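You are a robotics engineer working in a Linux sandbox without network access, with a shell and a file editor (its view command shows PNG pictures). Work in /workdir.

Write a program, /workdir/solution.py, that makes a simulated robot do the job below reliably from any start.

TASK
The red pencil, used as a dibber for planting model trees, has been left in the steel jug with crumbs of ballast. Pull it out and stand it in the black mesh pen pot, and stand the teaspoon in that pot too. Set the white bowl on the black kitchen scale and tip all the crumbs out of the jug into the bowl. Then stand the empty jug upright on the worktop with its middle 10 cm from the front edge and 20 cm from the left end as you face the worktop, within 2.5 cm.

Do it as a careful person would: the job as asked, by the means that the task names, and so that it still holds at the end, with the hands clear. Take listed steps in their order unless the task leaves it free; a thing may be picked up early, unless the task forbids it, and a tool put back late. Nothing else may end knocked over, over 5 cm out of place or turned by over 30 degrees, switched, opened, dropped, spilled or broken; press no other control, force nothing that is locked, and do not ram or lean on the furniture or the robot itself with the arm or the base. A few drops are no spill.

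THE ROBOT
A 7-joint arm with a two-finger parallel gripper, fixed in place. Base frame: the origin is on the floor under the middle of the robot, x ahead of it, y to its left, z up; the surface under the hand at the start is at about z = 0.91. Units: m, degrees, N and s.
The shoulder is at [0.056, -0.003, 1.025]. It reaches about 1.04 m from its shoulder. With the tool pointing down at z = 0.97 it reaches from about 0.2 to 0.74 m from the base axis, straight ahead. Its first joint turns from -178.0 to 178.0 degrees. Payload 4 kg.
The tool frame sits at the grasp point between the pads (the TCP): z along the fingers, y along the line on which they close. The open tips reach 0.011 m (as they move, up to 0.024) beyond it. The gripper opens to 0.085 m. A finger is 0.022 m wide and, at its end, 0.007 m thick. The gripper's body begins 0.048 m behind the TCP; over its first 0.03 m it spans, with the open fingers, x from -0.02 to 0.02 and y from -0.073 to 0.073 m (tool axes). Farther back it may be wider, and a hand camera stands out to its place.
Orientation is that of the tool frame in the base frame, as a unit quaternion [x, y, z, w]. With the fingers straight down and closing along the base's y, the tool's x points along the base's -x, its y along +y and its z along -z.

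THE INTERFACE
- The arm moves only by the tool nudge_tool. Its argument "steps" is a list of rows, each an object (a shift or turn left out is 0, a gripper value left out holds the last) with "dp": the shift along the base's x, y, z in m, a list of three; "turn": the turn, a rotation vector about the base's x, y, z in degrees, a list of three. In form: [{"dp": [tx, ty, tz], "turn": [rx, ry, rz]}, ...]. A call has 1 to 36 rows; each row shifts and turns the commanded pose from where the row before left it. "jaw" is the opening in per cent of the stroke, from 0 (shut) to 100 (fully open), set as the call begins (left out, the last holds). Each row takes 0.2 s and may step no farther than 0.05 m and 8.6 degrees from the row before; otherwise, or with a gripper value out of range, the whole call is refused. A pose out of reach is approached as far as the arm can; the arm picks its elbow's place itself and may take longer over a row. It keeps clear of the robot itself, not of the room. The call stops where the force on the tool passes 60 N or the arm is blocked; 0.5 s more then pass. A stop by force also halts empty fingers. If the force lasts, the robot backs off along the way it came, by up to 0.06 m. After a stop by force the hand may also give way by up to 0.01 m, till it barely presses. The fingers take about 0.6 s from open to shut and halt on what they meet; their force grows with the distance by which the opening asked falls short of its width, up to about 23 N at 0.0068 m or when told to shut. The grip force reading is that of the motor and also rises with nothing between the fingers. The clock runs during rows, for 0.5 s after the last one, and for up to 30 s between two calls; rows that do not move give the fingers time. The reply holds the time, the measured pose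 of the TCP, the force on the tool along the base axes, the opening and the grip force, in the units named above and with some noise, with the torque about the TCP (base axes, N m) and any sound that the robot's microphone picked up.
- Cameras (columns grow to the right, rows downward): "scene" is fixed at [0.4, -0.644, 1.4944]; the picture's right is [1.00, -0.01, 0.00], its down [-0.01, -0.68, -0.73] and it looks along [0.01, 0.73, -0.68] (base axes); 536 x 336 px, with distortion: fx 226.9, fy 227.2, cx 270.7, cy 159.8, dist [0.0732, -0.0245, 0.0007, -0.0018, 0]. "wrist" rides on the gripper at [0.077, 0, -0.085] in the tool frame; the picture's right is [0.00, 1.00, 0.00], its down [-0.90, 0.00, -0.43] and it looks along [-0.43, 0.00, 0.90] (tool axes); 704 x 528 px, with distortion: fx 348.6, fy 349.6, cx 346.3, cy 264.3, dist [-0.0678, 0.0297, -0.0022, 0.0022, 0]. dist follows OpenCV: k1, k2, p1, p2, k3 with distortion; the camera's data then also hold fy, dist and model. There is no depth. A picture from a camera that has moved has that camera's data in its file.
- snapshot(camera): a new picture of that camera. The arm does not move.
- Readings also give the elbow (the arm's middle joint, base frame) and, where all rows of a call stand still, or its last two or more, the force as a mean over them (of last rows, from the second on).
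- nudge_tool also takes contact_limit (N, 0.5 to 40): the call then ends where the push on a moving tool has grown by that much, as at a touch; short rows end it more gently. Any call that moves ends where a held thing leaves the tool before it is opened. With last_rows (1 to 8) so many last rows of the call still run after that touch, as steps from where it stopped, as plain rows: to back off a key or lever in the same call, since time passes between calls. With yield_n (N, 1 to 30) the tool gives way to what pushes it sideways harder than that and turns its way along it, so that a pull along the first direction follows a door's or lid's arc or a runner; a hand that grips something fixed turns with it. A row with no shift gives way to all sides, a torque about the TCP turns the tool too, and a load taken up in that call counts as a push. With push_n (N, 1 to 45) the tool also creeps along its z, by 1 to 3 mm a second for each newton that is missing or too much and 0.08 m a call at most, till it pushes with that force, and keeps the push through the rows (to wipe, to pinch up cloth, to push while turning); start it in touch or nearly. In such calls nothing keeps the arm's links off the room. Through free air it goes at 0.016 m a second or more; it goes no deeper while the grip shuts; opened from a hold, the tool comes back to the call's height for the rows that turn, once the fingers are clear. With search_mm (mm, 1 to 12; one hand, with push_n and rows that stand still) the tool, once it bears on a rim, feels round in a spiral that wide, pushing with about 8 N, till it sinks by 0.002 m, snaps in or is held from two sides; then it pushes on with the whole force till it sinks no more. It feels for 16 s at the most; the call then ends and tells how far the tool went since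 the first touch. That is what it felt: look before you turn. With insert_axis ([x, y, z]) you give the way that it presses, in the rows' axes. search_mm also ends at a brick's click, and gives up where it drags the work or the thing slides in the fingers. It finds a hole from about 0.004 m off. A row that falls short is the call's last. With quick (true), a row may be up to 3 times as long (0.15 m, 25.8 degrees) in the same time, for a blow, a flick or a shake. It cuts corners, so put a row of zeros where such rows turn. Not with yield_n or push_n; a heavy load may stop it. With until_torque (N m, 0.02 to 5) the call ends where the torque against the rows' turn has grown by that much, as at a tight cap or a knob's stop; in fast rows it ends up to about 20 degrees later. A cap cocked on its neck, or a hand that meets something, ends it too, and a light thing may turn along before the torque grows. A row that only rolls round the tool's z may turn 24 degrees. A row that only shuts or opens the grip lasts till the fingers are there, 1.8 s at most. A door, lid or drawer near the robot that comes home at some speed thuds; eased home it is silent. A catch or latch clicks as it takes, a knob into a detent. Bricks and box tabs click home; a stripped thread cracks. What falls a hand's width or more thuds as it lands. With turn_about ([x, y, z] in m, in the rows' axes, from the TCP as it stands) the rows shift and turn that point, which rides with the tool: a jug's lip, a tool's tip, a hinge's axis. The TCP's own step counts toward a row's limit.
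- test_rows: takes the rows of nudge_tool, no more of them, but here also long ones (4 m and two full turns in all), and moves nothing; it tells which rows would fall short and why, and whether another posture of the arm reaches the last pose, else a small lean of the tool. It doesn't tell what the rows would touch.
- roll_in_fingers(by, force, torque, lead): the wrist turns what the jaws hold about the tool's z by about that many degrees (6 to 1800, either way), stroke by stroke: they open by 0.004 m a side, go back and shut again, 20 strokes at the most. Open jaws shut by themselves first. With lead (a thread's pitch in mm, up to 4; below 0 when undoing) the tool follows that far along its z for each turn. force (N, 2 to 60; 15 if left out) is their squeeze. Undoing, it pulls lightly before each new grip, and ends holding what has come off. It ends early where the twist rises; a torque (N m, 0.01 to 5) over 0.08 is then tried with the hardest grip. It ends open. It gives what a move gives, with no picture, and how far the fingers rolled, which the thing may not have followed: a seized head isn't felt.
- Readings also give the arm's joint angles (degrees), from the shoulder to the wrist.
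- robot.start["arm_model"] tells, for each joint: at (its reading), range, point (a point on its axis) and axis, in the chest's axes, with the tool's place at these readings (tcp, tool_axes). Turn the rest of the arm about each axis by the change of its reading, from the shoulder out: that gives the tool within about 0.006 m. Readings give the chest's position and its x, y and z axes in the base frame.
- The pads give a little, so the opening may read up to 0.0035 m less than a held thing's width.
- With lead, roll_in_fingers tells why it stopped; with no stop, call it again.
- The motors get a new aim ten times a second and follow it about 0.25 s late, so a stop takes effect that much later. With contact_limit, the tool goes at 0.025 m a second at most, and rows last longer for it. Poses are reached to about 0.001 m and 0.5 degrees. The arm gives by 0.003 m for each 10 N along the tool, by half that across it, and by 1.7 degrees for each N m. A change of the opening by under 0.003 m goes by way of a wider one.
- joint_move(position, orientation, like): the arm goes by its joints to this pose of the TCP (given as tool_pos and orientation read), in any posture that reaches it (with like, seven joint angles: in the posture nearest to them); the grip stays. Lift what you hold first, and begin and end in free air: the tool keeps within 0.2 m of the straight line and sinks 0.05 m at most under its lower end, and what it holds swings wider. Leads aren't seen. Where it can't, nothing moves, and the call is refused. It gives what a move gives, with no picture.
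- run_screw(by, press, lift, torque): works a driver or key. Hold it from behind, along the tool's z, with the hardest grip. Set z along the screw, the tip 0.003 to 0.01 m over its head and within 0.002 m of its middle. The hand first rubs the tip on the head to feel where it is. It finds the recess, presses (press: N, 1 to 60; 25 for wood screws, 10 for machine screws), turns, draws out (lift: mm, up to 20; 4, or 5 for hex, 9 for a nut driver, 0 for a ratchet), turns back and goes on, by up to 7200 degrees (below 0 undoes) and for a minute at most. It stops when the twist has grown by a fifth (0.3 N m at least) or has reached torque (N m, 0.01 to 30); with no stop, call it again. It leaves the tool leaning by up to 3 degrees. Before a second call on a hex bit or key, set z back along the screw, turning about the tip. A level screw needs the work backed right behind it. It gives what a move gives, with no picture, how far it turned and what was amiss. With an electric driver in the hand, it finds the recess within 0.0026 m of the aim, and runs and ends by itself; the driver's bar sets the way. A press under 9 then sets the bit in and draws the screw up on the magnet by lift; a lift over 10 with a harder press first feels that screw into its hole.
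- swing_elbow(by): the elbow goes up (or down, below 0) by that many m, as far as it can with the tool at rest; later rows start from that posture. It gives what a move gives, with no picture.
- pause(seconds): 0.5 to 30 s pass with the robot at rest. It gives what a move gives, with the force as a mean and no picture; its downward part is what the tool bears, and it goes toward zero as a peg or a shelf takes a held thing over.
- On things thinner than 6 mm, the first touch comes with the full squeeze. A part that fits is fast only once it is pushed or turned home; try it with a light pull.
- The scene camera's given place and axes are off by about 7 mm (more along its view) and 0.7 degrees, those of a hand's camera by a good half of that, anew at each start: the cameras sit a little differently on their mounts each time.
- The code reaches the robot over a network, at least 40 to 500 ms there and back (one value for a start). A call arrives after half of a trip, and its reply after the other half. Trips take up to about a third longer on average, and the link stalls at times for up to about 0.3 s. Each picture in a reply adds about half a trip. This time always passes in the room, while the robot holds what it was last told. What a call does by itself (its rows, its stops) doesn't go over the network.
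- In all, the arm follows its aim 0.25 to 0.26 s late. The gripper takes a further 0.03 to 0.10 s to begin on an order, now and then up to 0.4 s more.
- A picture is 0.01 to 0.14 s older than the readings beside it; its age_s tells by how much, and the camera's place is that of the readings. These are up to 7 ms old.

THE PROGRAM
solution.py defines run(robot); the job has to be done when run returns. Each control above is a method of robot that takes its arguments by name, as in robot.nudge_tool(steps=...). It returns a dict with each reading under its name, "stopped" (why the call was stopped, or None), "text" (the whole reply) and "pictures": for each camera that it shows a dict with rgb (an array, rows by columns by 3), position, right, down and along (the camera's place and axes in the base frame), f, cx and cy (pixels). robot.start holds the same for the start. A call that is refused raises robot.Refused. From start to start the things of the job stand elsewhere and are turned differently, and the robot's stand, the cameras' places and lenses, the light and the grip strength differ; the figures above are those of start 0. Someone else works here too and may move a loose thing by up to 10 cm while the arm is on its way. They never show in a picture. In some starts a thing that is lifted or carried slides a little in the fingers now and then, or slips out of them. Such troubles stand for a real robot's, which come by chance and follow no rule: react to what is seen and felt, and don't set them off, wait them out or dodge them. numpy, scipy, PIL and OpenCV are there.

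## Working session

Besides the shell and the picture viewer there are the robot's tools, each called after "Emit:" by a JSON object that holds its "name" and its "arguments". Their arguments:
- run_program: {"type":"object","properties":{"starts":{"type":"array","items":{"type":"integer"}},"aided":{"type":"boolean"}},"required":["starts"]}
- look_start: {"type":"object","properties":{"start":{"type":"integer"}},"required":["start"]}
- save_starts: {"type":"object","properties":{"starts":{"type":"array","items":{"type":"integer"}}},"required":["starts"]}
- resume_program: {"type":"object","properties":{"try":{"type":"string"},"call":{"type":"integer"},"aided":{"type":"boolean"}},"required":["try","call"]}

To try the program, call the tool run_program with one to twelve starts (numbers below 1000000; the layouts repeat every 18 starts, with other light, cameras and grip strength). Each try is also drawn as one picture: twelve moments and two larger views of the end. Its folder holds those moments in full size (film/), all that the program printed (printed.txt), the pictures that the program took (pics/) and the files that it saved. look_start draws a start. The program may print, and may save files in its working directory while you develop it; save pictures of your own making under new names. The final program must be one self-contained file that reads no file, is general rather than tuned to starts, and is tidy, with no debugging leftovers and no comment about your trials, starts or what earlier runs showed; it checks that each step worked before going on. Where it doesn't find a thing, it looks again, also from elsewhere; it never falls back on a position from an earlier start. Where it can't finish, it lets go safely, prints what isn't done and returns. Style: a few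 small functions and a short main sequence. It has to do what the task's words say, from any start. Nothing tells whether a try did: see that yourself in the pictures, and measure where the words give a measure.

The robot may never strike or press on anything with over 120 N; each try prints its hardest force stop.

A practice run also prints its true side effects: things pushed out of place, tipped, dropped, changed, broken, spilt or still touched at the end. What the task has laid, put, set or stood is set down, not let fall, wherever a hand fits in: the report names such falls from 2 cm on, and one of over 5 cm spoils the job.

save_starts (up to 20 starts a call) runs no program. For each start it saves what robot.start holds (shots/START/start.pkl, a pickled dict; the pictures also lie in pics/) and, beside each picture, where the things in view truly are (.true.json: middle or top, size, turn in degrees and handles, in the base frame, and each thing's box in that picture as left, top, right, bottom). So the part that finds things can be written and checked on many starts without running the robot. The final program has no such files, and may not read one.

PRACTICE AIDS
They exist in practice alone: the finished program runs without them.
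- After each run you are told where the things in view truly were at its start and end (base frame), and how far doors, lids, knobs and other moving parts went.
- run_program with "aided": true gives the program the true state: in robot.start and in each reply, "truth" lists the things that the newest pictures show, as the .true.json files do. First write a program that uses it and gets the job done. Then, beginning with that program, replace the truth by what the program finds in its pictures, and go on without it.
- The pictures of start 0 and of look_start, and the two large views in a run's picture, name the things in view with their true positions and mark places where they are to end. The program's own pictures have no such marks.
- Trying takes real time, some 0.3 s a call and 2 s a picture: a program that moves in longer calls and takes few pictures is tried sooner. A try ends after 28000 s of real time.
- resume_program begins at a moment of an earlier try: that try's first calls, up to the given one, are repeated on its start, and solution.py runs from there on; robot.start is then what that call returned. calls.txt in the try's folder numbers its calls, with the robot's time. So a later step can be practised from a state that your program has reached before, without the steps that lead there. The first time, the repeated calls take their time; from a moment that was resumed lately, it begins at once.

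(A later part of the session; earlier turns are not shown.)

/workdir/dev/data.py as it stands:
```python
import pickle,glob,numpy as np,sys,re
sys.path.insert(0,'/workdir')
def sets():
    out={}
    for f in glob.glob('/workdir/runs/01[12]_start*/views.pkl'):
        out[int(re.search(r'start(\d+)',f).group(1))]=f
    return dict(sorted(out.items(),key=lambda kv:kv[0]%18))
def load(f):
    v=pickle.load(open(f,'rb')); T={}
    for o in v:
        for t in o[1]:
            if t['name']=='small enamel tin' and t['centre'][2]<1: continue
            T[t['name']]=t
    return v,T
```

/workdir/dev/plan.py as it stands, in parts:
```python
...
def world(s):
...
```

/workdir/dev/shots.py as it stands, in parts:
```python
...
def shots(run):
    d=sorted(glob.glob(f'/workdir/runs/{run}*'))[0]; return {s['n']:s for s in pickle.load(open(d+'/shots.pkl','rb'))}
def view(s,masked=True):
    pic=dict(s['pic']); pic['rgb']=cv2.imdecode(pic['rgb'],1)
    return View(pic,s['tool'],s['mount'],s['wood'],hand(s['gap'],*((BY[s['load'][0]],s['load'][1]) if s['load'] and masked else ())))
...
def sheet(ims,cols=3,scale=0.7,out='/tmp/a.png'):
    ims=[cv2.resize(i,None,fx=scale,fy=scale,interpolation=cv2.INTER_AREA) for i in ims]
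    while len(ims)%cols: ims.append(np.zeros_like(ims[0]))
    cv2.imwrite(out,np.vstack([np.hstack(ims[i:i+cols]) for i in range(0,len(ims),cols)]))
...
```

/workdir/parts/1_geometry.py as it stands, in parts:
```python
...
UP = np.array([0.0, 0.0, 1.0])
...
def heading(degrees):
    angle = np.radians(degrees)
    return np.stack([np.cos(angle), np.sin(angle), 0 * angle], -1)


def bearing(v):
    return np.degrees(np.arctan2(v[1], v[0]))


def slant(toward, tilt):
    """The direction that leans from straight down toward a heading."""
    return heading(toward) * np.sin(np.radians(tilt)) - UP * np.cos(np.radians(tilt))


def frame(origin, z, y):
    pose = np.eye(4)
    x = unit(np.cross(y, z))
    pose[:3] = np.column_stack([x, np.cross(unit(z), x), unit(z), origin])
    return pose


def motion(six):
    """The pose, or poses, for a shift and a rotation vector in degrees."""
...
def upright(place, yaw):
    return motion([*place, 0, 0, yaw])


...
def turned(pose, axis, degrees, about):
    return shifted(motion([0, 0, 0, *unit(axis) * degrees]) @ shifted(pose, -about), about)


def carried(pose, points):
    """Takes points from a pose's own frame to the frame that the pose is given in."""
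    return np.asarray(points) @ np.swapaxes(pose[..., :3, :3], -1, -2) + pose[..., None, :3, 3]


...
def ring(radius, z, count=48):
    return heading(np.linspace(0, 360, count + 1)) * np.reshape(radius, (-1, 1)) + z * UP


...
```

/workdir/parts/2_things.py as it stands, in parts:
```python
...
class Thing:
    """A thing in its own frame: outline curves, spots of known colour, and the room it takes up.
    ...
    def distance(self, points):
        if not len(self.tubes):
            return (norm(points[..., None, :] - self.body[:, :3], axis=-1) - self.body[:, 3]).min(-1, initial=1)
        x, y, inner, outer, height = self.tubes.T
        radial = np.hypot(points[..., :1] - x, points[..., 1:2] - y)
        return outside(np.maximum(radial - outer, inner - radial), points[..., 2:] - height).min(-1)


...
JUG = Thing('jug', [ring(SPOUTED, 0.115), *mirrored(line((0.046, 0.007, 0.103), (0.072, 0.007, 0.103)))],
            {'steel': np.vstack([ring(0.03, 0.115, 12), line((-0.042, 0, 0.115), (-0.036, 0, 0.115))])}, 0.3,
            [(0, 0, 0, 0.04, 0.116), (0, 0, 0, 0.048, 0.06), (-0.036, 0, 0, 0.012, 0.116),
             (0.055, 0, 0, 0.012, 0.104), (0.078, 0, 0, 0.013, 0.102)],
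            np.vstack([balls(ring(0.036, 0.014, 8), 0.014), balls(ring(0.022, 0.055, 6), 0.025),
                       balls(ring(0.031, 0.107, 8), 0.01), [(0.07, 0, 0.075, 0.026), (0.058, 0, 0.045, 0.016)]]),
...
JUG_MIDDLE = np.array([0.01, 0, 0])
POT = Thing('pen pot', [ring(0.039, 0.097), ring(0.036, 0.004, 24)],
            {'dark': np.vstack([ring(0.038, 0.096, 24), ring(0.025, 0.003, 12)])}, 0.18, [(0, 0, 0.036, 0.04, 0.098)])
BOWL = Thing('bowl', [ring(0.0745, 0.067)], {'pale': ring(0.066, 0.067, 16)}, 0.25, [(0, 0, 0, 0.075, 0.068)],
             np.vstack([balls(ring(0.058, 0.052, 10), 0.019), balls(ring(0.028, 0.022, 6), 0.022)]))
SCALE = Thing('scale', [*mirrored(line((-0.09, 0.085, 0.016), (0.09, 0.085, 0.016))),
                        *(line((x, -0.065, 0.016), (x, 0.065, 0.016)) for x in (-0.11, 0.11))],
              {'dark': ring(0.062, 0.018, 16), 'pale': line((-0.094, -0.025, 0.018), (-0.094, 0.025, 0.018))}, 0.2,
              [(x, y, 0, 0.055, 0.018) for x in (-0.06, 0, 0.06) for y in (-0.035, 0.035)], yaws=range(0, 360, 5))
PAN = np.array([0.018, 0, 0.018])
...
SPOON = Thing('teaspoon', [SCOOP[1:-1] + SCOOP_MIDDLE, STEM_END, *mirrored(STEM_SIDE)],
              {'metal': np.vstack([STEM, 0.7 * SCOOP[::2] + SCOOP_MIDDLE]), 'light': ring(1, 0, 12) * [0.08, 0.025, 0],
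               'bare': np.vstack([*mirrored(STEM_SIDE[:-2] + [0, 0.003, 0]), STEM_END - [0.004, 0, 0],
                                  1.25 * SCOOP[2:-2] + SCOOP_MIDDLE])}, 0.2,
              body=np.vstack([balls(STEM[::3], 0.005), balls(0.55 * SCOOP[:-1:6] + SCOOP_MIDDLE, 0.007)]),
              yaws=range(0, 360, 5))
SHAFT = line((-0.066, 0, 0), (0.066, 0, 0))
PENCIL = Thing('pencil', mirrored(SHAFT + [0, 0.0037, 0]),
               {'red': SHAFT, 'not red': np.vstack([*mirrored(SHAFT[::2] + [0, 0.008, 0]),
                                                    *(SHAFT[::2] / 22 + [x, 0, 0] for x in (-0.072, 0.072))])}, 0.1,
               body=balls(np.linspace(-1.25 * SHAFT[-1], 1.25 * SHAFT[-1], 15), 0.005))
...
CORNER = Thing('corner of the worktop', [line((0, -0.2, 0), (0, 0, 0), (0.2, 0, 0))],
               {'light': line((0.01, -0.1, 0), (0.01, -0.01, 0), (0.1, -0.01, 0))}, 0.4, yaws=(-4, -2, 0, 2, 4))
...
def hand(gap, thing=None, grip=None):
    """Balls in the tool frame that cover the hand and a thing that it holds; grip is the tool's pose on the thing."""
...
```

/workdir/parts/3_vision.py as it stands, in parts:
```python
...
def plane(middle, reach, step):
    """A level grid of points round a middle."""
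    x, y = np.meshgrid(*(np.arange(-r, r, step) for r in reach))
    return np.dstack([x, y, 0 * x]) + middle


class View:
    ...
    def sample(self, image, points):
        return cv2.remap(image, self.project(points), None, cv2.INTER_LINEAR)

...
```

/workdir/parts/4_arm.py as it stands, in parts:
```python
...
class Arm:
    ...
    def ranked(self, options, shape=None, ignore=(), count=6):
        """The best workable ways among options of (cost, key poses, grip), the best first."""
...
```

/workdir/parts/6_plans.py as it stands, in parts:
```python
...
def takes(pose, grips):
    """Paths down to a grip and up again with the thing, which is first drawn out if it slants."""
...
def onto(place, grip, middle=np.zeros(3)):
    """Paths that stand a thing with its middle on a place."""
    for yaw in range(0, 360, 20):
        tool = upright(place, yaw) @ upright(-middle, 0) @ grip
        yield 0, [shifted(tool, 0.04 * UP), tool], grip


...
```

```bash
cd /workdir && cat > dev/t_in.py <<'E'
from shots import *
ims=[]
for run,n,z in (('016_start4',170,0.02),('016_start4',247,0.005),('016_start6',207,0.02),('016_start6',332,0.005),('016_start4',136,0.006),('016_start6',129,0.006)):
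    s=shots(run)[n]; v=view(s,False); P=s['tool']@inv(s['load'][1]); print(Rot.from_matrix(s['load'][1][:3,:3]).as_rotvec(degrees=True),s['load'][1][:3,3]*1e3)
    g=carried(P,plane(z*UP,(0.06,0.06),0.00025)); a=np.uint8(np.clip(v.sample(v.rgb,g)*[165,126,90]*(2.2 if s['load'][0]=='jug' else 1),0,255))[...,::-1].copy()
    for r in (0.03,0.04,0.05):
        for p in ring(r,0,36): cv2.circle(a,(int((p[0]+0.06)*4000),int((p[1]+0.06)*4000)),1,(0,255,0),-1)
    ims.append(a); 
    if s['load'][0]=='jug': print('  floor g',np.percentile(v.sample(v.rgb,carried(P,plane(z*UP,(0.025,0.025),0.001)))[...,1],[1,10,50,90,99])*100)
sheet(ims,3,1)
E
cd dev && python t_in.py
```

```text
[-137.6  -43.4  -76.3] [  0.   0. 102.]
  floor g [ 0.8  2.1  5.4 11.5 17.5]
[-144.1  -45.4  -67.2] [  0.   0. 102.]
  floor g [45.2 46.4 50.2 53.8 55. ]
[ -52.6 -112.8  -29.2] [  0.   0. 102.]
  floor g [ 1.2  3.2  8.1 16.  22.5]
[  -0. -130.   -0.] [  0.   0. 102.]
  floor g [ 0.9  2.2  5.5 10.8 18.5]
[-131.9   92.4  -18. ] [-63.  -22.9  54. ]
[-115.2  115.2  -22.4] [-67.   0.  54.]
```

View /tmp/a.png

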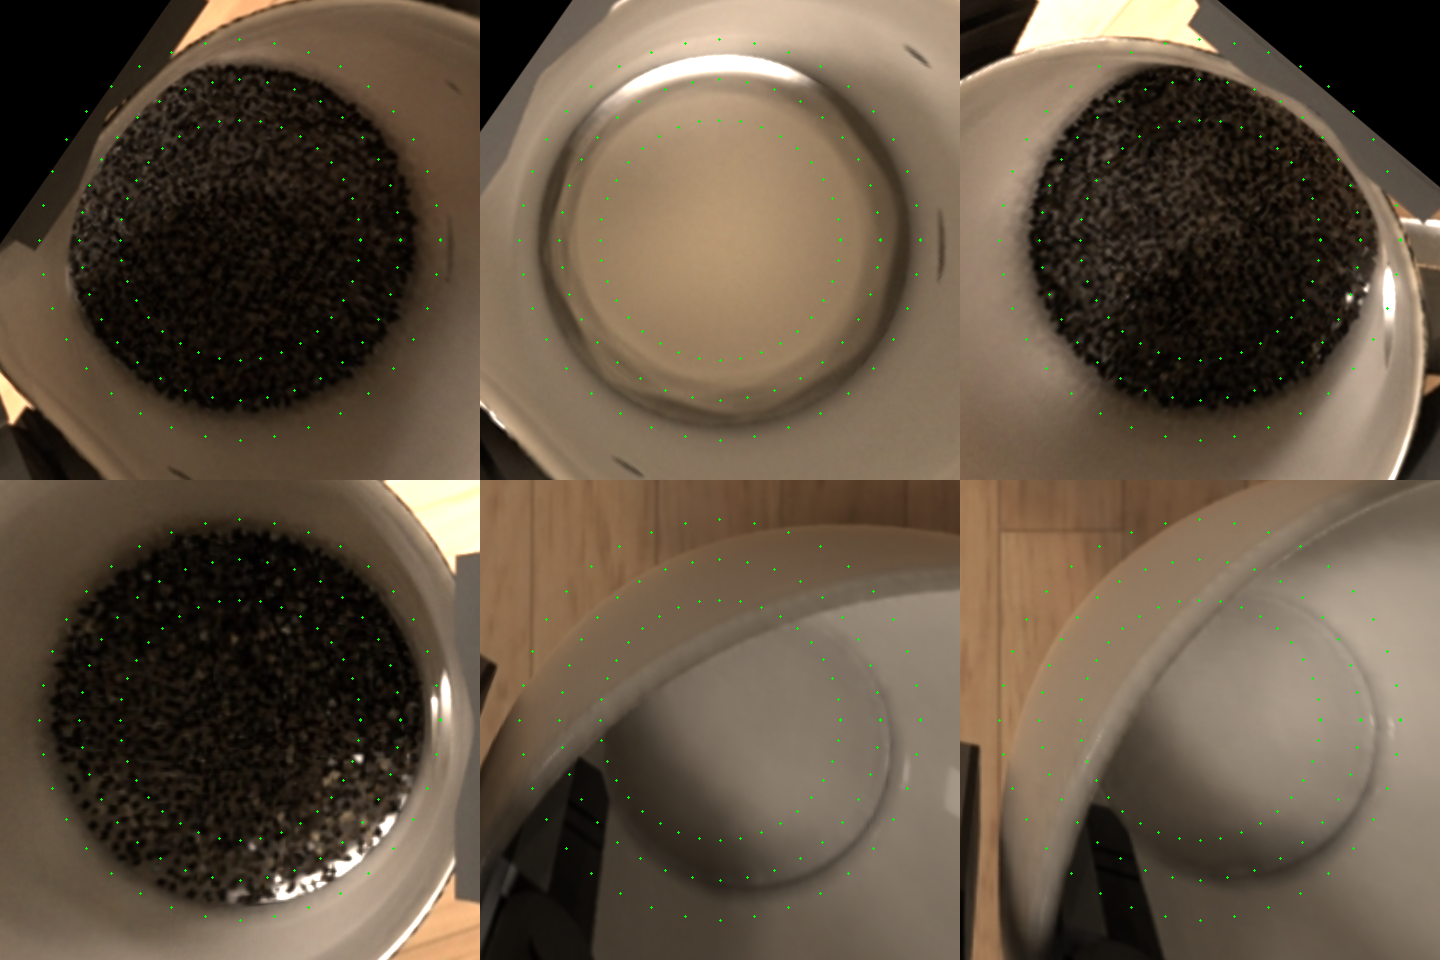

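```bash
cd /workdir && awk '/#275/,/#300/' runs/016_start6/log.txt | grep -v track | cut -c1-150; cat > dev/t_f.py <<'E'
from shots import *
for run in ('016_start4','016_start6'):
    for n,s in shots(run).items():
        if s['load'] and s['load'][0]=='jug' : print(run[-1],n,s['moment'],s['force'],round(s['gap']*1e3,1),s['truth'].get('ballast jug',{}).get('tilt'))
E
cd dev; python t_f.py | awk 'NR%2'; sed -n '284,296p' ../runs/016_start6/calls.txt | cut -c1-200; python shots.py 016_start6 275 279 288 290 293 300
```

```text
 load #275 jug 0.19 gap 79.1 grip [0.0 0.0 102] 180/58 err[0.1 -1.0 0.1] yaw -99/-100 slope 0 tilt 0/0 z[0.949, 1.065]
 go #277 t532 n4 c1.6 [565 -53 1141] 40/42 [23 20 71 92 -61 84 110]
 load #279 jug 0.19 gap 78.0 grip [-2.5 -0.7 106] 180/59 err[0.3 -2.7 4.3] yaw -132/-137 slope 18 tilt 21/19 z[1.017, 1.183]
  held #281 jug gap 78.0 err[0.3 -2.7 4.2] yaw -132/-137 slope 18 tilt 21/19 z[1.017, 1.183]
 go #282 t538 n4 c1.5 [568 -52 1144] 41/43 [20 20 68 91 -62 84 110]
 load #284 jug 0.19 gap 78.0 grip [-2.5 -0.7 106] 180/59 err[0.5 -2.8 4.2] yaw -132/-136 slope 17 tilt 20/18 z[1.021, 1.184]
  held #286 jug gap 78.0 err[0.5 -2.8 4.1] yaw -132/-136 slope 17 tilt 20/18 z[1.021, 1.184]
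  held #291 jug gap 76.9 err[-18 50 34] yaw 113/-161 slope 26 tilt 149/89 z[0.975, 1.146]
  held #293 jug gap 76.9 err[-18 50 34] yaw 114/-161 slope 26 tilt 149/89 z[0.975, 1.146]
  held #296 jug gap 76.9 err[-20 -28 20] yaw -132/-136 slope 18 tilt 21/22 z[1.002, 1.17]
 go #298 t568 n11 c0.7 [422 359 1058] 120/59 [13 35 -2.3 85 -55 86 123]
 load #300 jug 0.19 gap 76.9 grip [3.2 -0.4 111] -180/58 err[20 -25 3.0] yaw -60/-74 slope 1 tilt 1/38 z[0.908, 1.095]
4 170 [0.01, 0.04, 0.02] [0.03, 0.16, -2.74] 78.1 0
4 200 [0.04, 0.02, 0.01] [-0.2, -0.14, -2.96] 77.5 10
4 205 [0.04, 0.03, -0.03] [-0.09, 0.16, -2.91] 77.5 9
4 212 [0.08, 0.0, 0.01] [-0.11, -0.34, -1.8] 77.5 135
4 217 [0.0, 0.01, -0.03] [0.05, -0.09, -2.15] 77.5 10
4 223 [-0.03, 0.04, 0.01] [0.28, 0.08, -2.07] 77.5 17
4 251 [0.0, -0.02, 0.01] [0.23, -0.02, -1.97] 78.0 5
6 207 [-0.01, -0.01, 0.0] [0.18, 0.21, -2.93] 78.7 1
6 251 [0.01, 0.03, 0.02] [-0.11, -0.03, -2.71] 77.9 0
6 279 [0.08, -0.05, 0.0] [-0.19, 0.04, -2.76] 78.0 19
6 284 [0.06, -0.02, -0.01] [0.03, -0.15, -2.63] 78.0 18
6 291 [0.15, 0.06, -0.02] [-0.01, -0.32, -2.3] 76.9 89
6 296 [-0.03, 0.08, 0.0] [-0.03, -0.11, -2.77] 76.9 22
6 302 [-0.12, -0.08, 0.01] [-0.05, 0.15, -2.87] 76.9 38
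6 307 [-0.11, -0.08, 0.05] [0.08, 0.08, -2.91] 76.9 36
6 335 [-0.02, 0.02, 0.02] [0.09, -0.08, -2.92] 79.2 0
284 539.1 s snapshot
285 540.3 s pause
286 540.4 s snapshot
287 544.3 s nudge_tool
288 552.0 s nudge_tool
289 552.8 s nudge_tool
290 553.9 s pause
291 553.9 s snapshot
292 555.1 s pause
293 555.1 s snapshot
294 561.0 s nudge_tool
295 562.1 s pause
296 562.1 s snapshot
```

View /tmp/a.png

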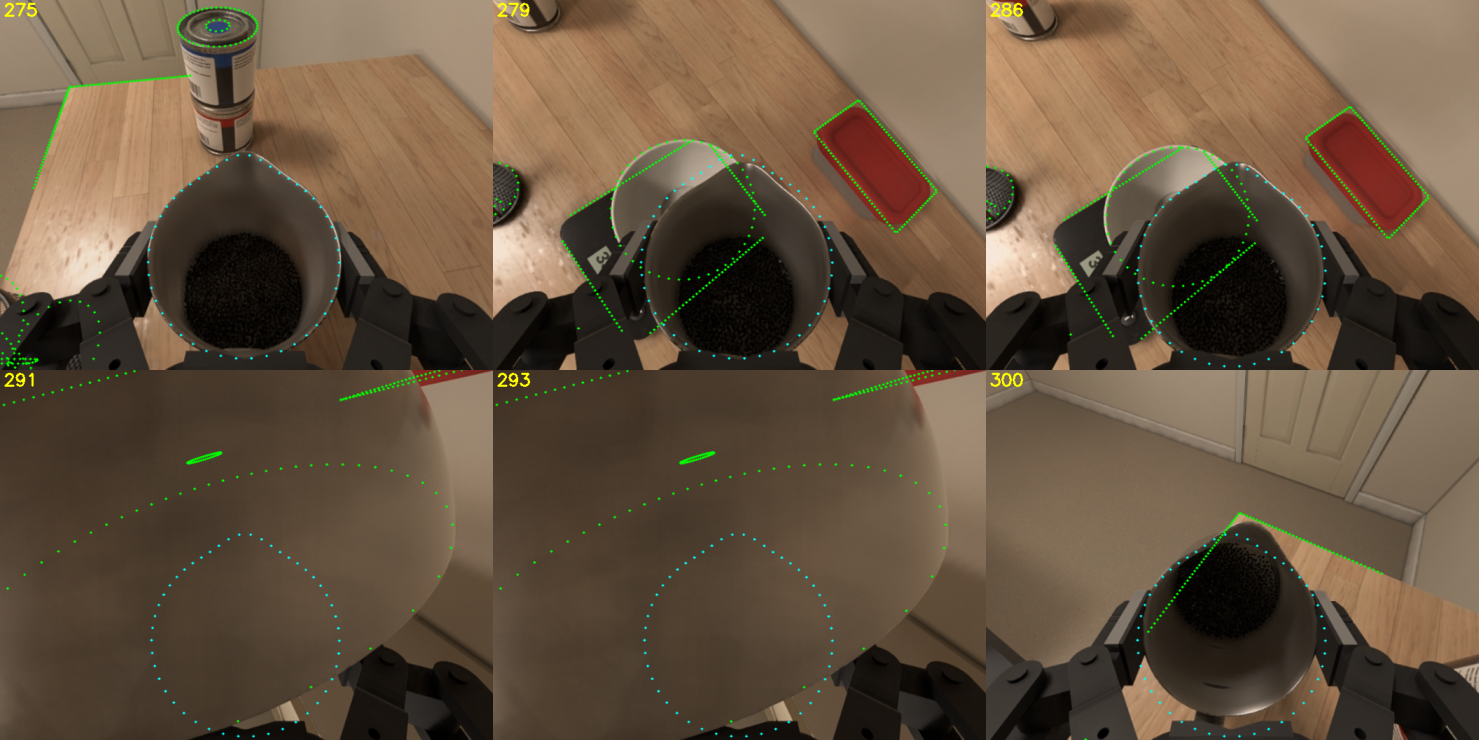

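```bash
cd /workdir/dev && cat > t_jug.py <<'E'
from plan import *
H=hand(0.085); keep=[3,4,5,6,10,11,12,13,14,15,16,17,18]
Hd=Thing('h',[SHAFT],{},1,[(0,0,0,0.04,0.116),(-0.036,0,0,0.012,0.116),(0.055,0,0,0.009,0.104),(0.066,0,0,0.009,0.104),(0.078,0,0,0.011,0.1)])
if len(sys.argv)==1:
  for tilt in (58,66,74,82,90):
    o=f'{tilt}: '
    for toward in (0,20,35,45,55,65,115,125,135,145,160,180):
        g=frame(0.102*UP,slant(toward,tilt),-heading(toward+90)); 
        fin=np.array([(x,y,z,0.003) for x in (-0.008,0.008) for y in (-0.046,0.046) for z in np.arange(-0.03,0.01,0.005)]); palm=np.array([(x,y,-0.052,0.004) for x in (-0.012,0,0.012) for y in np.arange(-0.03,0.031,0.01)])
        o+=f" {toward}:"+'/'.join(f"{(Hd.distance(carried(g,b[:,:3]))-b[:,3]).min()*1e3:.0f}" for b in (fin,palm,H[keep]))
    print(o)
def pours2(room,grip,turn,up,back,final):
    bowl=room.poses[BOWL][:3,3]+0.068*UP
    for toward in range(0,360,15):
        side=bearing(grip[:3,2])+turn; lip=0.039*heading(side)+0.115*UP; keys=[]
        for tilt in (20,45,70,95,120,final):
            spot=bowl-0.015*heading(toward)-back*heading(toward-turn)+(up+max(0,0.125*np.cos(np.radians(tilt-8))))*UP
            pose=upright(spot,toward-side)@upright(-lip,0); keys.append(turned(pose,heading(toward+90),tilt,spot)@grip)
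        yield 0,keys,grip
for s in map(int,sys.argv[1:]):
    arm,room=world(s); P=room.poses; del P[SPOON]; P[PENCIL]=upright(P[POT][:3,3]+[-0.01,0.01,0.076],135)@motion([0,0,0,0,-55,0]); P[BOWL]=upright(carried(P[SCALE],[PAN])[0],0)
    goal=carried(P[CORNER],[[0.1,-0.2,0.002]])[0]; print('layout',s)
    for tilt in (58,66,74,82):
        o=f' {tilt} take '
        for toward in (-130,-50,-35,0,35,45,55,130,145):
            g=frame(0.102*UP,slant(toward,tilt),-heading(toward+90)); w=arm.ranked(takes(P[JUG],[(0,g,g)]),hand(0.085),[JUG]); o+=f" {toward}:{w[0].cost:.1f}" if w else ''
        g=frame(0.102*UP,slant(45,tilt),-heading(135)); sh=hand(0.08,JUG,g); w=arm.ranked(onto(goal,g,JUG_MIDDLE),sh,[JUG]); o+=f" | put {len(w)} {w[0].cost if w else 0:.1f} | pour"
        for turn in (-90,-75,-60,60,75,90):
            for up,back in ((0.022,0),(0.035,0.015)):
                w=arm.ranked(pours2(room,g,turn,up,back,140),sh,[JUG]); o+=f" {turn}{'ab'[back>0]}:{len(w)},{w[0].cost:.1f}" if w else ''
        print(o)
E
export OMP_NUM_THREADS=1; python t_jug.py; python t_jug.py 4 6 0 8 1
```

```text
58:  0:3/0/2 20:3/2/2 35:3/6/2 45:3/7/-2 55:2/7/-5 65:-2/7/-6 115:-4/7/-4 125:-1/7/-4 135:3/7/-1 145:3/7/2 160:3/7/2 180:3/7/2
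66:  0:3/0/1 20:3/3/3 35:3/5/2 45:3/6/-2 55:2/6/-5 65:-2/6/-5 115:-5/6/-8 125:-2/6/-8 135:0/6/-5 145:3/4/1 160:3/4/3 180:3/4/2
74:  0:3/-2/0 20:3/0/4 35:3/5/2 45:3/6/-2 55:2/6/-4 65:-2/6/-4 115:-7/6/-13 125:-6/6/-13 135:-1/4/-10 145:3/-3/-3 160:3/-3/-2 180:3/-3/-9
82:  0:3/-1/1 20:3/2/4 35:3/6/2 45:3/7/-2 55:2/7/-4 65:-2/7/-3 115:-7/7/-17 125:-6/7/-17 135:-1/4/-13 145:3/-5/-9 160:3/-6/-8 180:3/-6/-19
90:  0:3/0/2 20:3/2/4 35:3/7/2 45:3/8/-2 55:2/8/-4 65:-2/8/-3 115:-7/8/-21 125:-5/8/-22 135:-1/3/-17 145:3/-6/-15 160:3/-5/-12 180:3/-7/-26
layout 4
 58 take  0:0.7 35:0.9 45:1.0 55:1.1 130:0.8 | put 10 0.8 | pour 60b:2,1.6 75b:4,3.5
 66 take  0:0.9 35:1.1 45:1.2 55:1.2 130:0.8 | put 10 0.9 | pour 60a:4,2.1 60b:3,1.4 75b:4,1.8
 74 take  0:1.4 55:1.1 130:0.9 | put 8 0.9 | pour -90b:7,5.3 60a:5,1.8 60b:6,1.4 75a:6,7.5 75b:5,1.4 90b:6,5.4
 82 take  0:1.6 130:1.6 | put 5 0.9 | pour -90b:7,2.0 60a:8,1.6 60b:8,1.4 75a:6,2.5 75b:6,1.3 90b:7,2.2
layout 6
 58 take  0:1.1 35:0.9 45:1.1 55:1.4 130:0.7 145:0.9 | put 10 0.9 | pour 75b:4,3.8
 66 take  0:1.8 35:1.1 45:1.9 55:1.7 130:0.8 145:0.8 | put 9 0.9 | pour 60a:1,3.7 75b:3,1.8
 74 take  0:4.5 35:2.5 130:1.0 145:1.0 | put 7 0.9 | pour -90b:4,5.3 60a:3,1.8 60b:3,2.3 75a:3,7.5 75b:4,1.4 90b:5,5.5
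 82 take  145:4.5 | put 6 0.9 | pour -90b:5,2.0 60a:6,1.7 60b:4,1.6 75a:6,2.5 75b:5,1.4 90b:5,2.2
layout 0
 58 take  0:0.8 35:0.7 45:0.9 55:1.0 130:0.9 | put 11 0.8 | pour 60b:4,1.5 75b:5,3.3
 66 take  0:1.2 35:0.8 45:0.9 55:1.0 130:0.7 | put 10 0.8 | pour 60a:5,1.9 60b:5,1.2 75b:5,1.5
 74 take  35:0.8 45:0.8 55:0.8 130:0.8 | put 10 0.9 | pour -90b:8,5.3 60a:6,1.9 60b:7,1.6 75a:6,7.4 75b:6,1.3 90b:7,5.3
 82 take  35:0.8 45:0.8 55:0.9 130:1.1 | put 7 0.9 | pour -90b:8,2.0 60a:6,1.5 60b:8,1.3 75a:6,2.3 75b:6,1.2 90b:7,2.0
layout 8
 58 take  0:0.9 35:1.3 45:1.7 55:1.4 130:0.9 145:1.0 | put 8 0.8 | pour 60b:3,2.2 75b:4,3.6
 66 take  0:0.9 130:0.9 145:1.0 | put 8 0.8 | pour 60a:3,2.5 60b:5,1.8 75b:5,1.7
 74 take  0:1.1 130:1.1 145:1.1 | put 8 0.9 | pour -90b:8,5.2 60a:7,1.9 60b:7,1.6 75a:5,7.5 75b:6,1.4 90b:7,5.4
 82 take  0:1.3 130:8.3 | put 6 0.9 | pour -90b:8,2.0 60a:8,1.6 60b:8,1.4 75a:7,2.5 75b:8,1.3 90b:7,2.1
layout 1
 58 take  0:1.0 35:0.9 45:1.0 55:1.1 130:0.9 | put 8 0.9 | pour 60b:2,3.2 75b:5,3.7
 66 take  35:1.2 45:1.2 55:1.2 130:0.8 | put 5 0.9 | pour 60a:5,2.8 60b:5,2.4 75b:4,1.8
 74 take  55:1.2 130:0.9 | put 5 0.9 | pour -90b:8,5.3 60a:7,1.9 60b:5,1.5 75a:6,7.6 75b:6,1.5 90b:6,5.5
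 82 take  130:1.3 | put 4 0.9 | pour -90b:7,2.0 60a:8,1.6 60b:9,1.4 75a:7,2.5 75b:5,1.3 90b:5,2.2
```

```bash
cd /workdir && wc -l parts/* dev/*.py && cat build.sh && cat parts/1_geometry.py parts/2_things.py
```

```text
  122 parts/1_geometry.py
   97 parts/2_things.py
  184 parts/3_vision.py
  168 parts/4_arm.py
  112 parts/5_eye.py
   88 parts/6_plans.py
  170 parts/7_steps.py
   17 dev/common.py
   14 dev/data.py
    9 dev/dbg.py
   57 dev/debug.py
   48 dev/plan.py
   27 dev/shots.py
    7 dev/t_cal.py
   18 dev/t_cal2.py
    4 dev/t_f.py
   13 dev/t_find.py
   21 dev/t_hue.py
   10 dev/t_in.py
   31 dev/t_jug.py
   13 dev/t_map.py
    8 dev/t_pen.py
   10 dev/t_prof.py
   29 dev/t_shape.py
   16 dev/t_sp.py
   17 dev/t_sp2.py
   11 dev/t_sp3.py
   11 dev/t_spoon.py
   42 dev/v0.py
 1374 total
#!/bin/sh
cd /workdir; cat parts/[1-7]_*.py > solution.py
[ "$1" = dev ] && cat dev/debug.py >> solution.py
python -m py_compile solution.py && wc -l solution.py
"""Pencil and teaspoon into the pen pot, bowl onto the scale, crumbs into the bowl, jug onto its place.

Things are found in the hand camera's pictures by their outlines and colours. Poses are 4 x 4 matrices.
"""
from bisect import insort
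from collections import namedtuple
from contextlib import suppress
from functools import partial
from itertools import combinations, product

import cv2
import numpy as np
from numpy.linalg import inv, norm
from scipy.optimize import least_squares
from scipy.spatial.transform import Rotation as Rot

UP = np.array([0.0, 0.0, 1.0])
TOP = 0.91          # height of the worktop
TIP = 0.021         # how far the nearly shut fingertips reach beyond the TCP
OPEN = 0.085        # the widest gap
MIDDLE, REACH = np.array([0.62, -0.07, TOP]), (0.38, 0.78)    # the area that is searched


class Setback(Exception):
    """A step did not work."""


# ---------------------------------------------------------------- geometry

def unit(v):
    return np.asarray(v, float) / norm(v, axis=-1, keepdims=True)


def heading(degrees):
    angle = np.radians(degrees)
    return np.stack([np.cos(angle), np.sin(angle), 0 * angle], -1)


def bearing(v):
    return np.degrees(np.arctan2(v[1], v[0]))


def slant(toward, tilt):
    """The direction that leans from straight down toward a heading."""
    return heading(toward) * np.sin(np.radians(tilt)) - UP * np.cos(np.radians(tilt))


def frame(origin, z, y):
    pose = np.eye(4)
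    x = unit(np.cross(y, z))
    pose[:3] = np.column_stack([x, np.cross(unit(z), x), unit(z), origin])
    return pose


def motion(six):
    """The pose, or poses, for a shift and a rotation vector in degrees."""
    six = np.asarray(six, float)
    pose = np.tile(np.eye(4), six.shape[:-1] + (1, 1))
    pose[..., :3, :3] = Rot.from_rotvec(six[..., 3:], degrees=True).as_matrix()
    pose[..., :3, 3] = six[..., :3]
    return pose


def upright(place, yaw):
    return motion([*place, 0, 0, yaw])


def shifted(pose, by):
    pose = pose.copy()
    pose[..., :3, 3] += by
    return pose


def turned(pose, axis, degrees, about):
    return shifted(motion([0, 0, 0, *unit(axis) * degrees]) @ shifted(pose, -about), about)


def carried(pose, points):
    """Takes points from a pose's own frame to the frame that the pose is given in."""
    return np.asarray(points) @ np.swapaxes(pose[..., :3, :3], -1, -2) + pose[..., None, :3, 3]


def apart(a, b):
    return norm(a[..., :2, 3] - b[..., :2, 3], axis=-1)


def slants(pose):
    return pose[..., 2, 2] < 0.9999


def outside(a, b):
    """Signed distance from a corner, given how far a point is beyond each of its two sides."""
    return np.hypot(np.maximum(a, 0), np.maximum(b, 0)) + np.minimum(np.maximum(a, b), 0)


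def through(keys, step=0.03, angle=7.0):
    """Poses in small steps along straight lines through the key poses."""
    path = [keys[0]]
    for a, b in zip(keys, keys[1:]):
        move = np.r_[b[:3, 3] - a[:3, 3], Rot.from_matrix(b[:3, :3] @ a[:3, :3].T).as_rotvec(degrees=True)]
        count = int(max(norm(move[:3]) / step, norm(move[3:]) / angle)) + 1
        path.extend(shifted(motion(np.outer(np.arange(1, count + 1) / count, move)) @ shifted(a, -a[:3, 3]), a[:3, 3]))


def ring(radius, z, count=48):
    return heading(np.linspace(0, 360, count + 1)) * np.reshape(radius, (-1, 1)) + z * UP


def line(*corners):
    sides = [np.linspace(a, b, int(norm(np.subtract(b, a)) / 0.005) + 1)[:-1] for a, b in zip(corners, corners[1:])]
    return np.vstack([*sides, corners[-1]])


def mirrored(curve):
    return [curve, curve * [1, -1, 1]]


def balls(centres, radius):
    return np.column_stack([centres, np.full(len(centres), radius)])


# ---------------------------------------------------------------- the things

class Thing:
    """A thing in its own frame: outline curves, spots of known colour, and the room it takes up.

    A tube is (x, y, inner radius, outer radius, height) and stands upright; a ball is (x, y, z, radius).
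    """

    def __init__(self, name, curves, spots, sure, tubes=(), body=(), yaws=(0,)):
        self.name, self.spots, self.sure, self.yaws = name, spots, sure, yaws
        self.tubes, self.body = np.reshape(tubes, (-1, 5)), np.reshape(body, (-1, 4))
        self.points = np.vstack([(curve[1:] + curve[:-1]) / 2 for curve in curves])
        self.tangents = unit(np.vstack([np.diff(curve, axis=0) for curve in curves]))

    def distance(self, points):
        if not len(self.tubes):
            return (norm(points[..., None, :] - self.body[:, :3], axis=-1) - self.body[:, 3]).min(-1, initial=1)
        x, y, inner, outer, height = self.tubes.T
        radial = np.hypot(points[..., :1] - x, points[..., 1:2] - y)
        return outside(np.maximum(radial - outer, inner - radial), points[..., 2:] - height).min(-1)


SPOUTED = 0.0385 + 0.009 * np.exp(-np.linspace(-10, 10, 49) ** 2)
JUG = Thing('jug', [ring(SPOUTED, 0.115), *mirrored(line((0.046, 0.007, 0.103), (0.072, 0.007, 0.103)))],
            {'steel': np.vstack([ring(0.03, 0.115, 12), line((-0.042, 0, 0.115), (-0.036, 0, 0.115))])}, 0.3,
            [(0, 0, 0, 0.04, 0.116), (0, 0, 0, 0.048, 0.06), (-0.036, 0, 0, 0.012, 0.116),
             (0.055, 0, 0, 0.012, 0.104), (0.078, 0, 0, 0.013, 0.102)],
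            np.vstack([balls(ring(0.036, 0.014, 8), 0.014), balls(ring(0.022, 0.055, 6), 0.025),
                       balls(ring(0.031, 0.107, 8), 0.01), [(0.07, 0, 0.075, 0.026), (0.058, 0, 0.045, 0.016)]]),
            range(0, 360, 15))
JUG_MIDDLE = np.array([0.01, 0, 0])
POT = Thing('pen pot', [ring(0.039, 0.097), ring(0.036, 0.004, 24)],
            {'dark': np.vstack([ring(0.038, 0.096, 24), ring(0.025, 0.003, 12)])}, 0.18, [(0, 0, 0.036, 0.04, 0.098)])
BOWL = Thing('bowl', [ring(0.0745, 0.067)], {'pale': ring(0.066, 0.067, 16)}, 0.25, [(0, 0, 0, 0.075, 0.068)],
             np.vstack([balls(ring(0.058, 0.052, 10), 0.019), balls(ring(0.028, 0.022, 6), 0.022)]))
SCALE = Thing('scale', [*mirrored(line((-0.09, 0.085, 0.016), (0.09, 0.085, 0.016))),
                        *(line((x, -0.065, 0.016), (x, 0.065, 0.016)) for x in (-0.11, 0.11))],
              {'dark': ring(0.062, 0.018, 16), 'pale': line((-0.094, -0.025, 0.018), (-0.094, 0.025, 0.018))}, 0.2,
              [(x, y, 0, 0.055, 0.018) for x in (-0.06, 0, 0.06) for y in (-0.035, 0.035)], yaws=range(0, 360, 5))
PAN = np.array([0.018, 0, 0.018])
STEM = line((-0.066, 0, 0.002), (-0.03, 0, 0.006), (0.012, 0, 0.013), (0.022, 0, 0.011))
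STEM_SIDE = STEM + np.outer(np.interp(STEM[:, 0], (-0.05, 0.012), (0.0043, 0.0018)), (0, 1, 0))
STEM_END = ring(0.0043, 0, 12)[3:10] + STEM[0] + [0.001, 0, 0]
SCOOP, SCOOP_MIDDLE = ring(1, 0, 24) * [-0.0228, 0.0133, 0], np.array([0.0475, 0, 0.009])
SPOON = Thing('teaspoon', [SCOOP[1:-1] + SCOOP_MIDDLE, STEM_END, *mirrored(STEM_SIDE)],
              {'metal': np.vstack([STEM, 0.7 * SCOOP[::2] + SCOOP_MIDDLE]), 'light': ring(1, 0, 12) * [0.08, 0.025, 0],
               'bare': np.vstack([*mirrored(STEM_SIDE[:-2] + [0, 0.003, 0]), STEM_END - [0.004, 0, 0],
                                  1.25 * SCOOP[2:-2] + SCOOP_MIDDLE])}, 0.2,
              body=np.vstack([balls(STEM[::3], 0.005), balls(0.55 * SCOOP[:-1:6] + SCOOP_MIDDLE, 0.007)]),
              yaws=range(0, 360, 5))
SHAFT = line((-0.066, 0, 0), (0.066, 0, 0))
PENCIL = Thing('pencil', mirrored(SHAFT + [0, 0.0037, 0]),
               {'red': SHAFT, 'not red': np.vstack([*mirrored(SHAFT[::2] + [0, 0.008, 0]),
                                                    *(SHAFT[::2] / 22 + [x, 0, 0] for x in (-0.072, 0.072))])}, 0.1,
               body=balls(np.linspace(-1.25 * SHAFT[-1], 1.25 * SHAFT[-1], 15), 0.005))
TINS = Thing('tins', [ring(0.036, 0.143), ring(0.011, 0.143, 12)], {'blue': ring(0.006, 0.143, 6)}, 0.2,
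             [(0, 0, 0, 0.038, 0.144)])
GLASS = Thing('glass', [ring(0.039, 0.105)], {'metal': ring(0.012, 0.05, 8), 'bare': ring(0.05, 0.105, 12)}, 0.12,
              [(0, 0, 0, 0.041, 0.107)])
BOX = Thing('box', mirrored(line((-0.085, 0, 0.064), (-0.085, 0.049, 0.064), (0.085, 0.049, 0.064), (0.085, 0, 0.064))),
            {'red': ring(0.035, 0.066, 12)}, 0.15, [(x, 0, 0, 0.056, 0.068) for x in (-0.04, 0, 0.04)], yaws=range(0, 180, 10))
CORNER = Thing('corner of the worktop', [line((0, -0.2, 0), (0, 0, 0), (0.2, 0, 0))],
               {'light': line((0.01, -0.1, 0), (0.01, -0.01, 0), (0.1, -0.01, 0))}, 0.4, yaws=(-4, -2, 0, 2, 4))
THINGS = BOWL, SCALE, TINS, JUG, POT, BOX, CORNER, GLASS, SPOON, PENCIL
UNKNOWN = Thing('whatever may stand on the worktop', [SHAFT], {}, 1, [(10.3, 0, 0, 10, TOP + 0.17)])


def hand(gap, thing=None, grip=None):
    """Balls in the tool frame that cover the hand and a thing that it holds; grip is the tool's pose on the thing."""
    side = [(0.005, gap / 2 + 0.002, TIP - 0.007, 0.006), (-0.005, gap / 2 + 0.002, TIP - 0.007, 0.006),
            (0, gap / 2 + 0.004, -0.008, 0.012), (0, gap / 2 + 0.012, -0.034, 0.02), (0, gap / 3 + 0.028, -0.055, 0.019),
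            (0, gap / 8 + 0.045, -0.08, 0.02), (0.063, 0.024, -0.167, 0.027)]
    middle = [(0, 0, -0.078, 0.028), (0.089, 0, -0.108, 0.025), (0.058, 0, -0.125, 0.015)]
    wrist = [(0, 0, z, 0.043) for z in np.arange(-0.135, -0.32, -0.035)]
    load = balls(carried(inv(grip), thing.body[:, :3]), thing.body[:, 3]) if thing else np.empty((0, 4))
    return np.vstack([side, np.multiply(side, [1, -1, 1, 1]), middle, wrist, load])


class Room:
    """Where the things were last seen, and what the arm has to keep clear of."""

    def __init__(self, scene_camera):
        self.scene_camera, self.poses = scene_camera, {}

    def clearance(self, centres, radii, ignore=()):
        """The least gap between anything and each row of balls. The worktop, being known well, counts as farther."""
        front = self.poses[CORNER][0, 3] if CORNER in self.poses else 0.33
        x, z, camera = centres[..., 0] - front, centres[..., 2] - TOP, centres - self.scene_camera
        worktop, wall, cupboard, ceiling = outside(-x, z), 0.59 - x, outside(0.26 - x, 0.5 - z), 0.72 - z
        gaps = [worktop + 0.02 * (worktop > radii), wall, cupboard, ceiling,
                outside(norm(camera[..., :2], axis=-1) - 0.05, -camera[..., 2] - 0.04)]
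        for thing, pose in self.poses.items():
            if thing not in ignore:
                gaps.append(thing.distance(carried(inv(pose), centres)))
        return (np.min(gaps, 0) - radii).min(-1)
```

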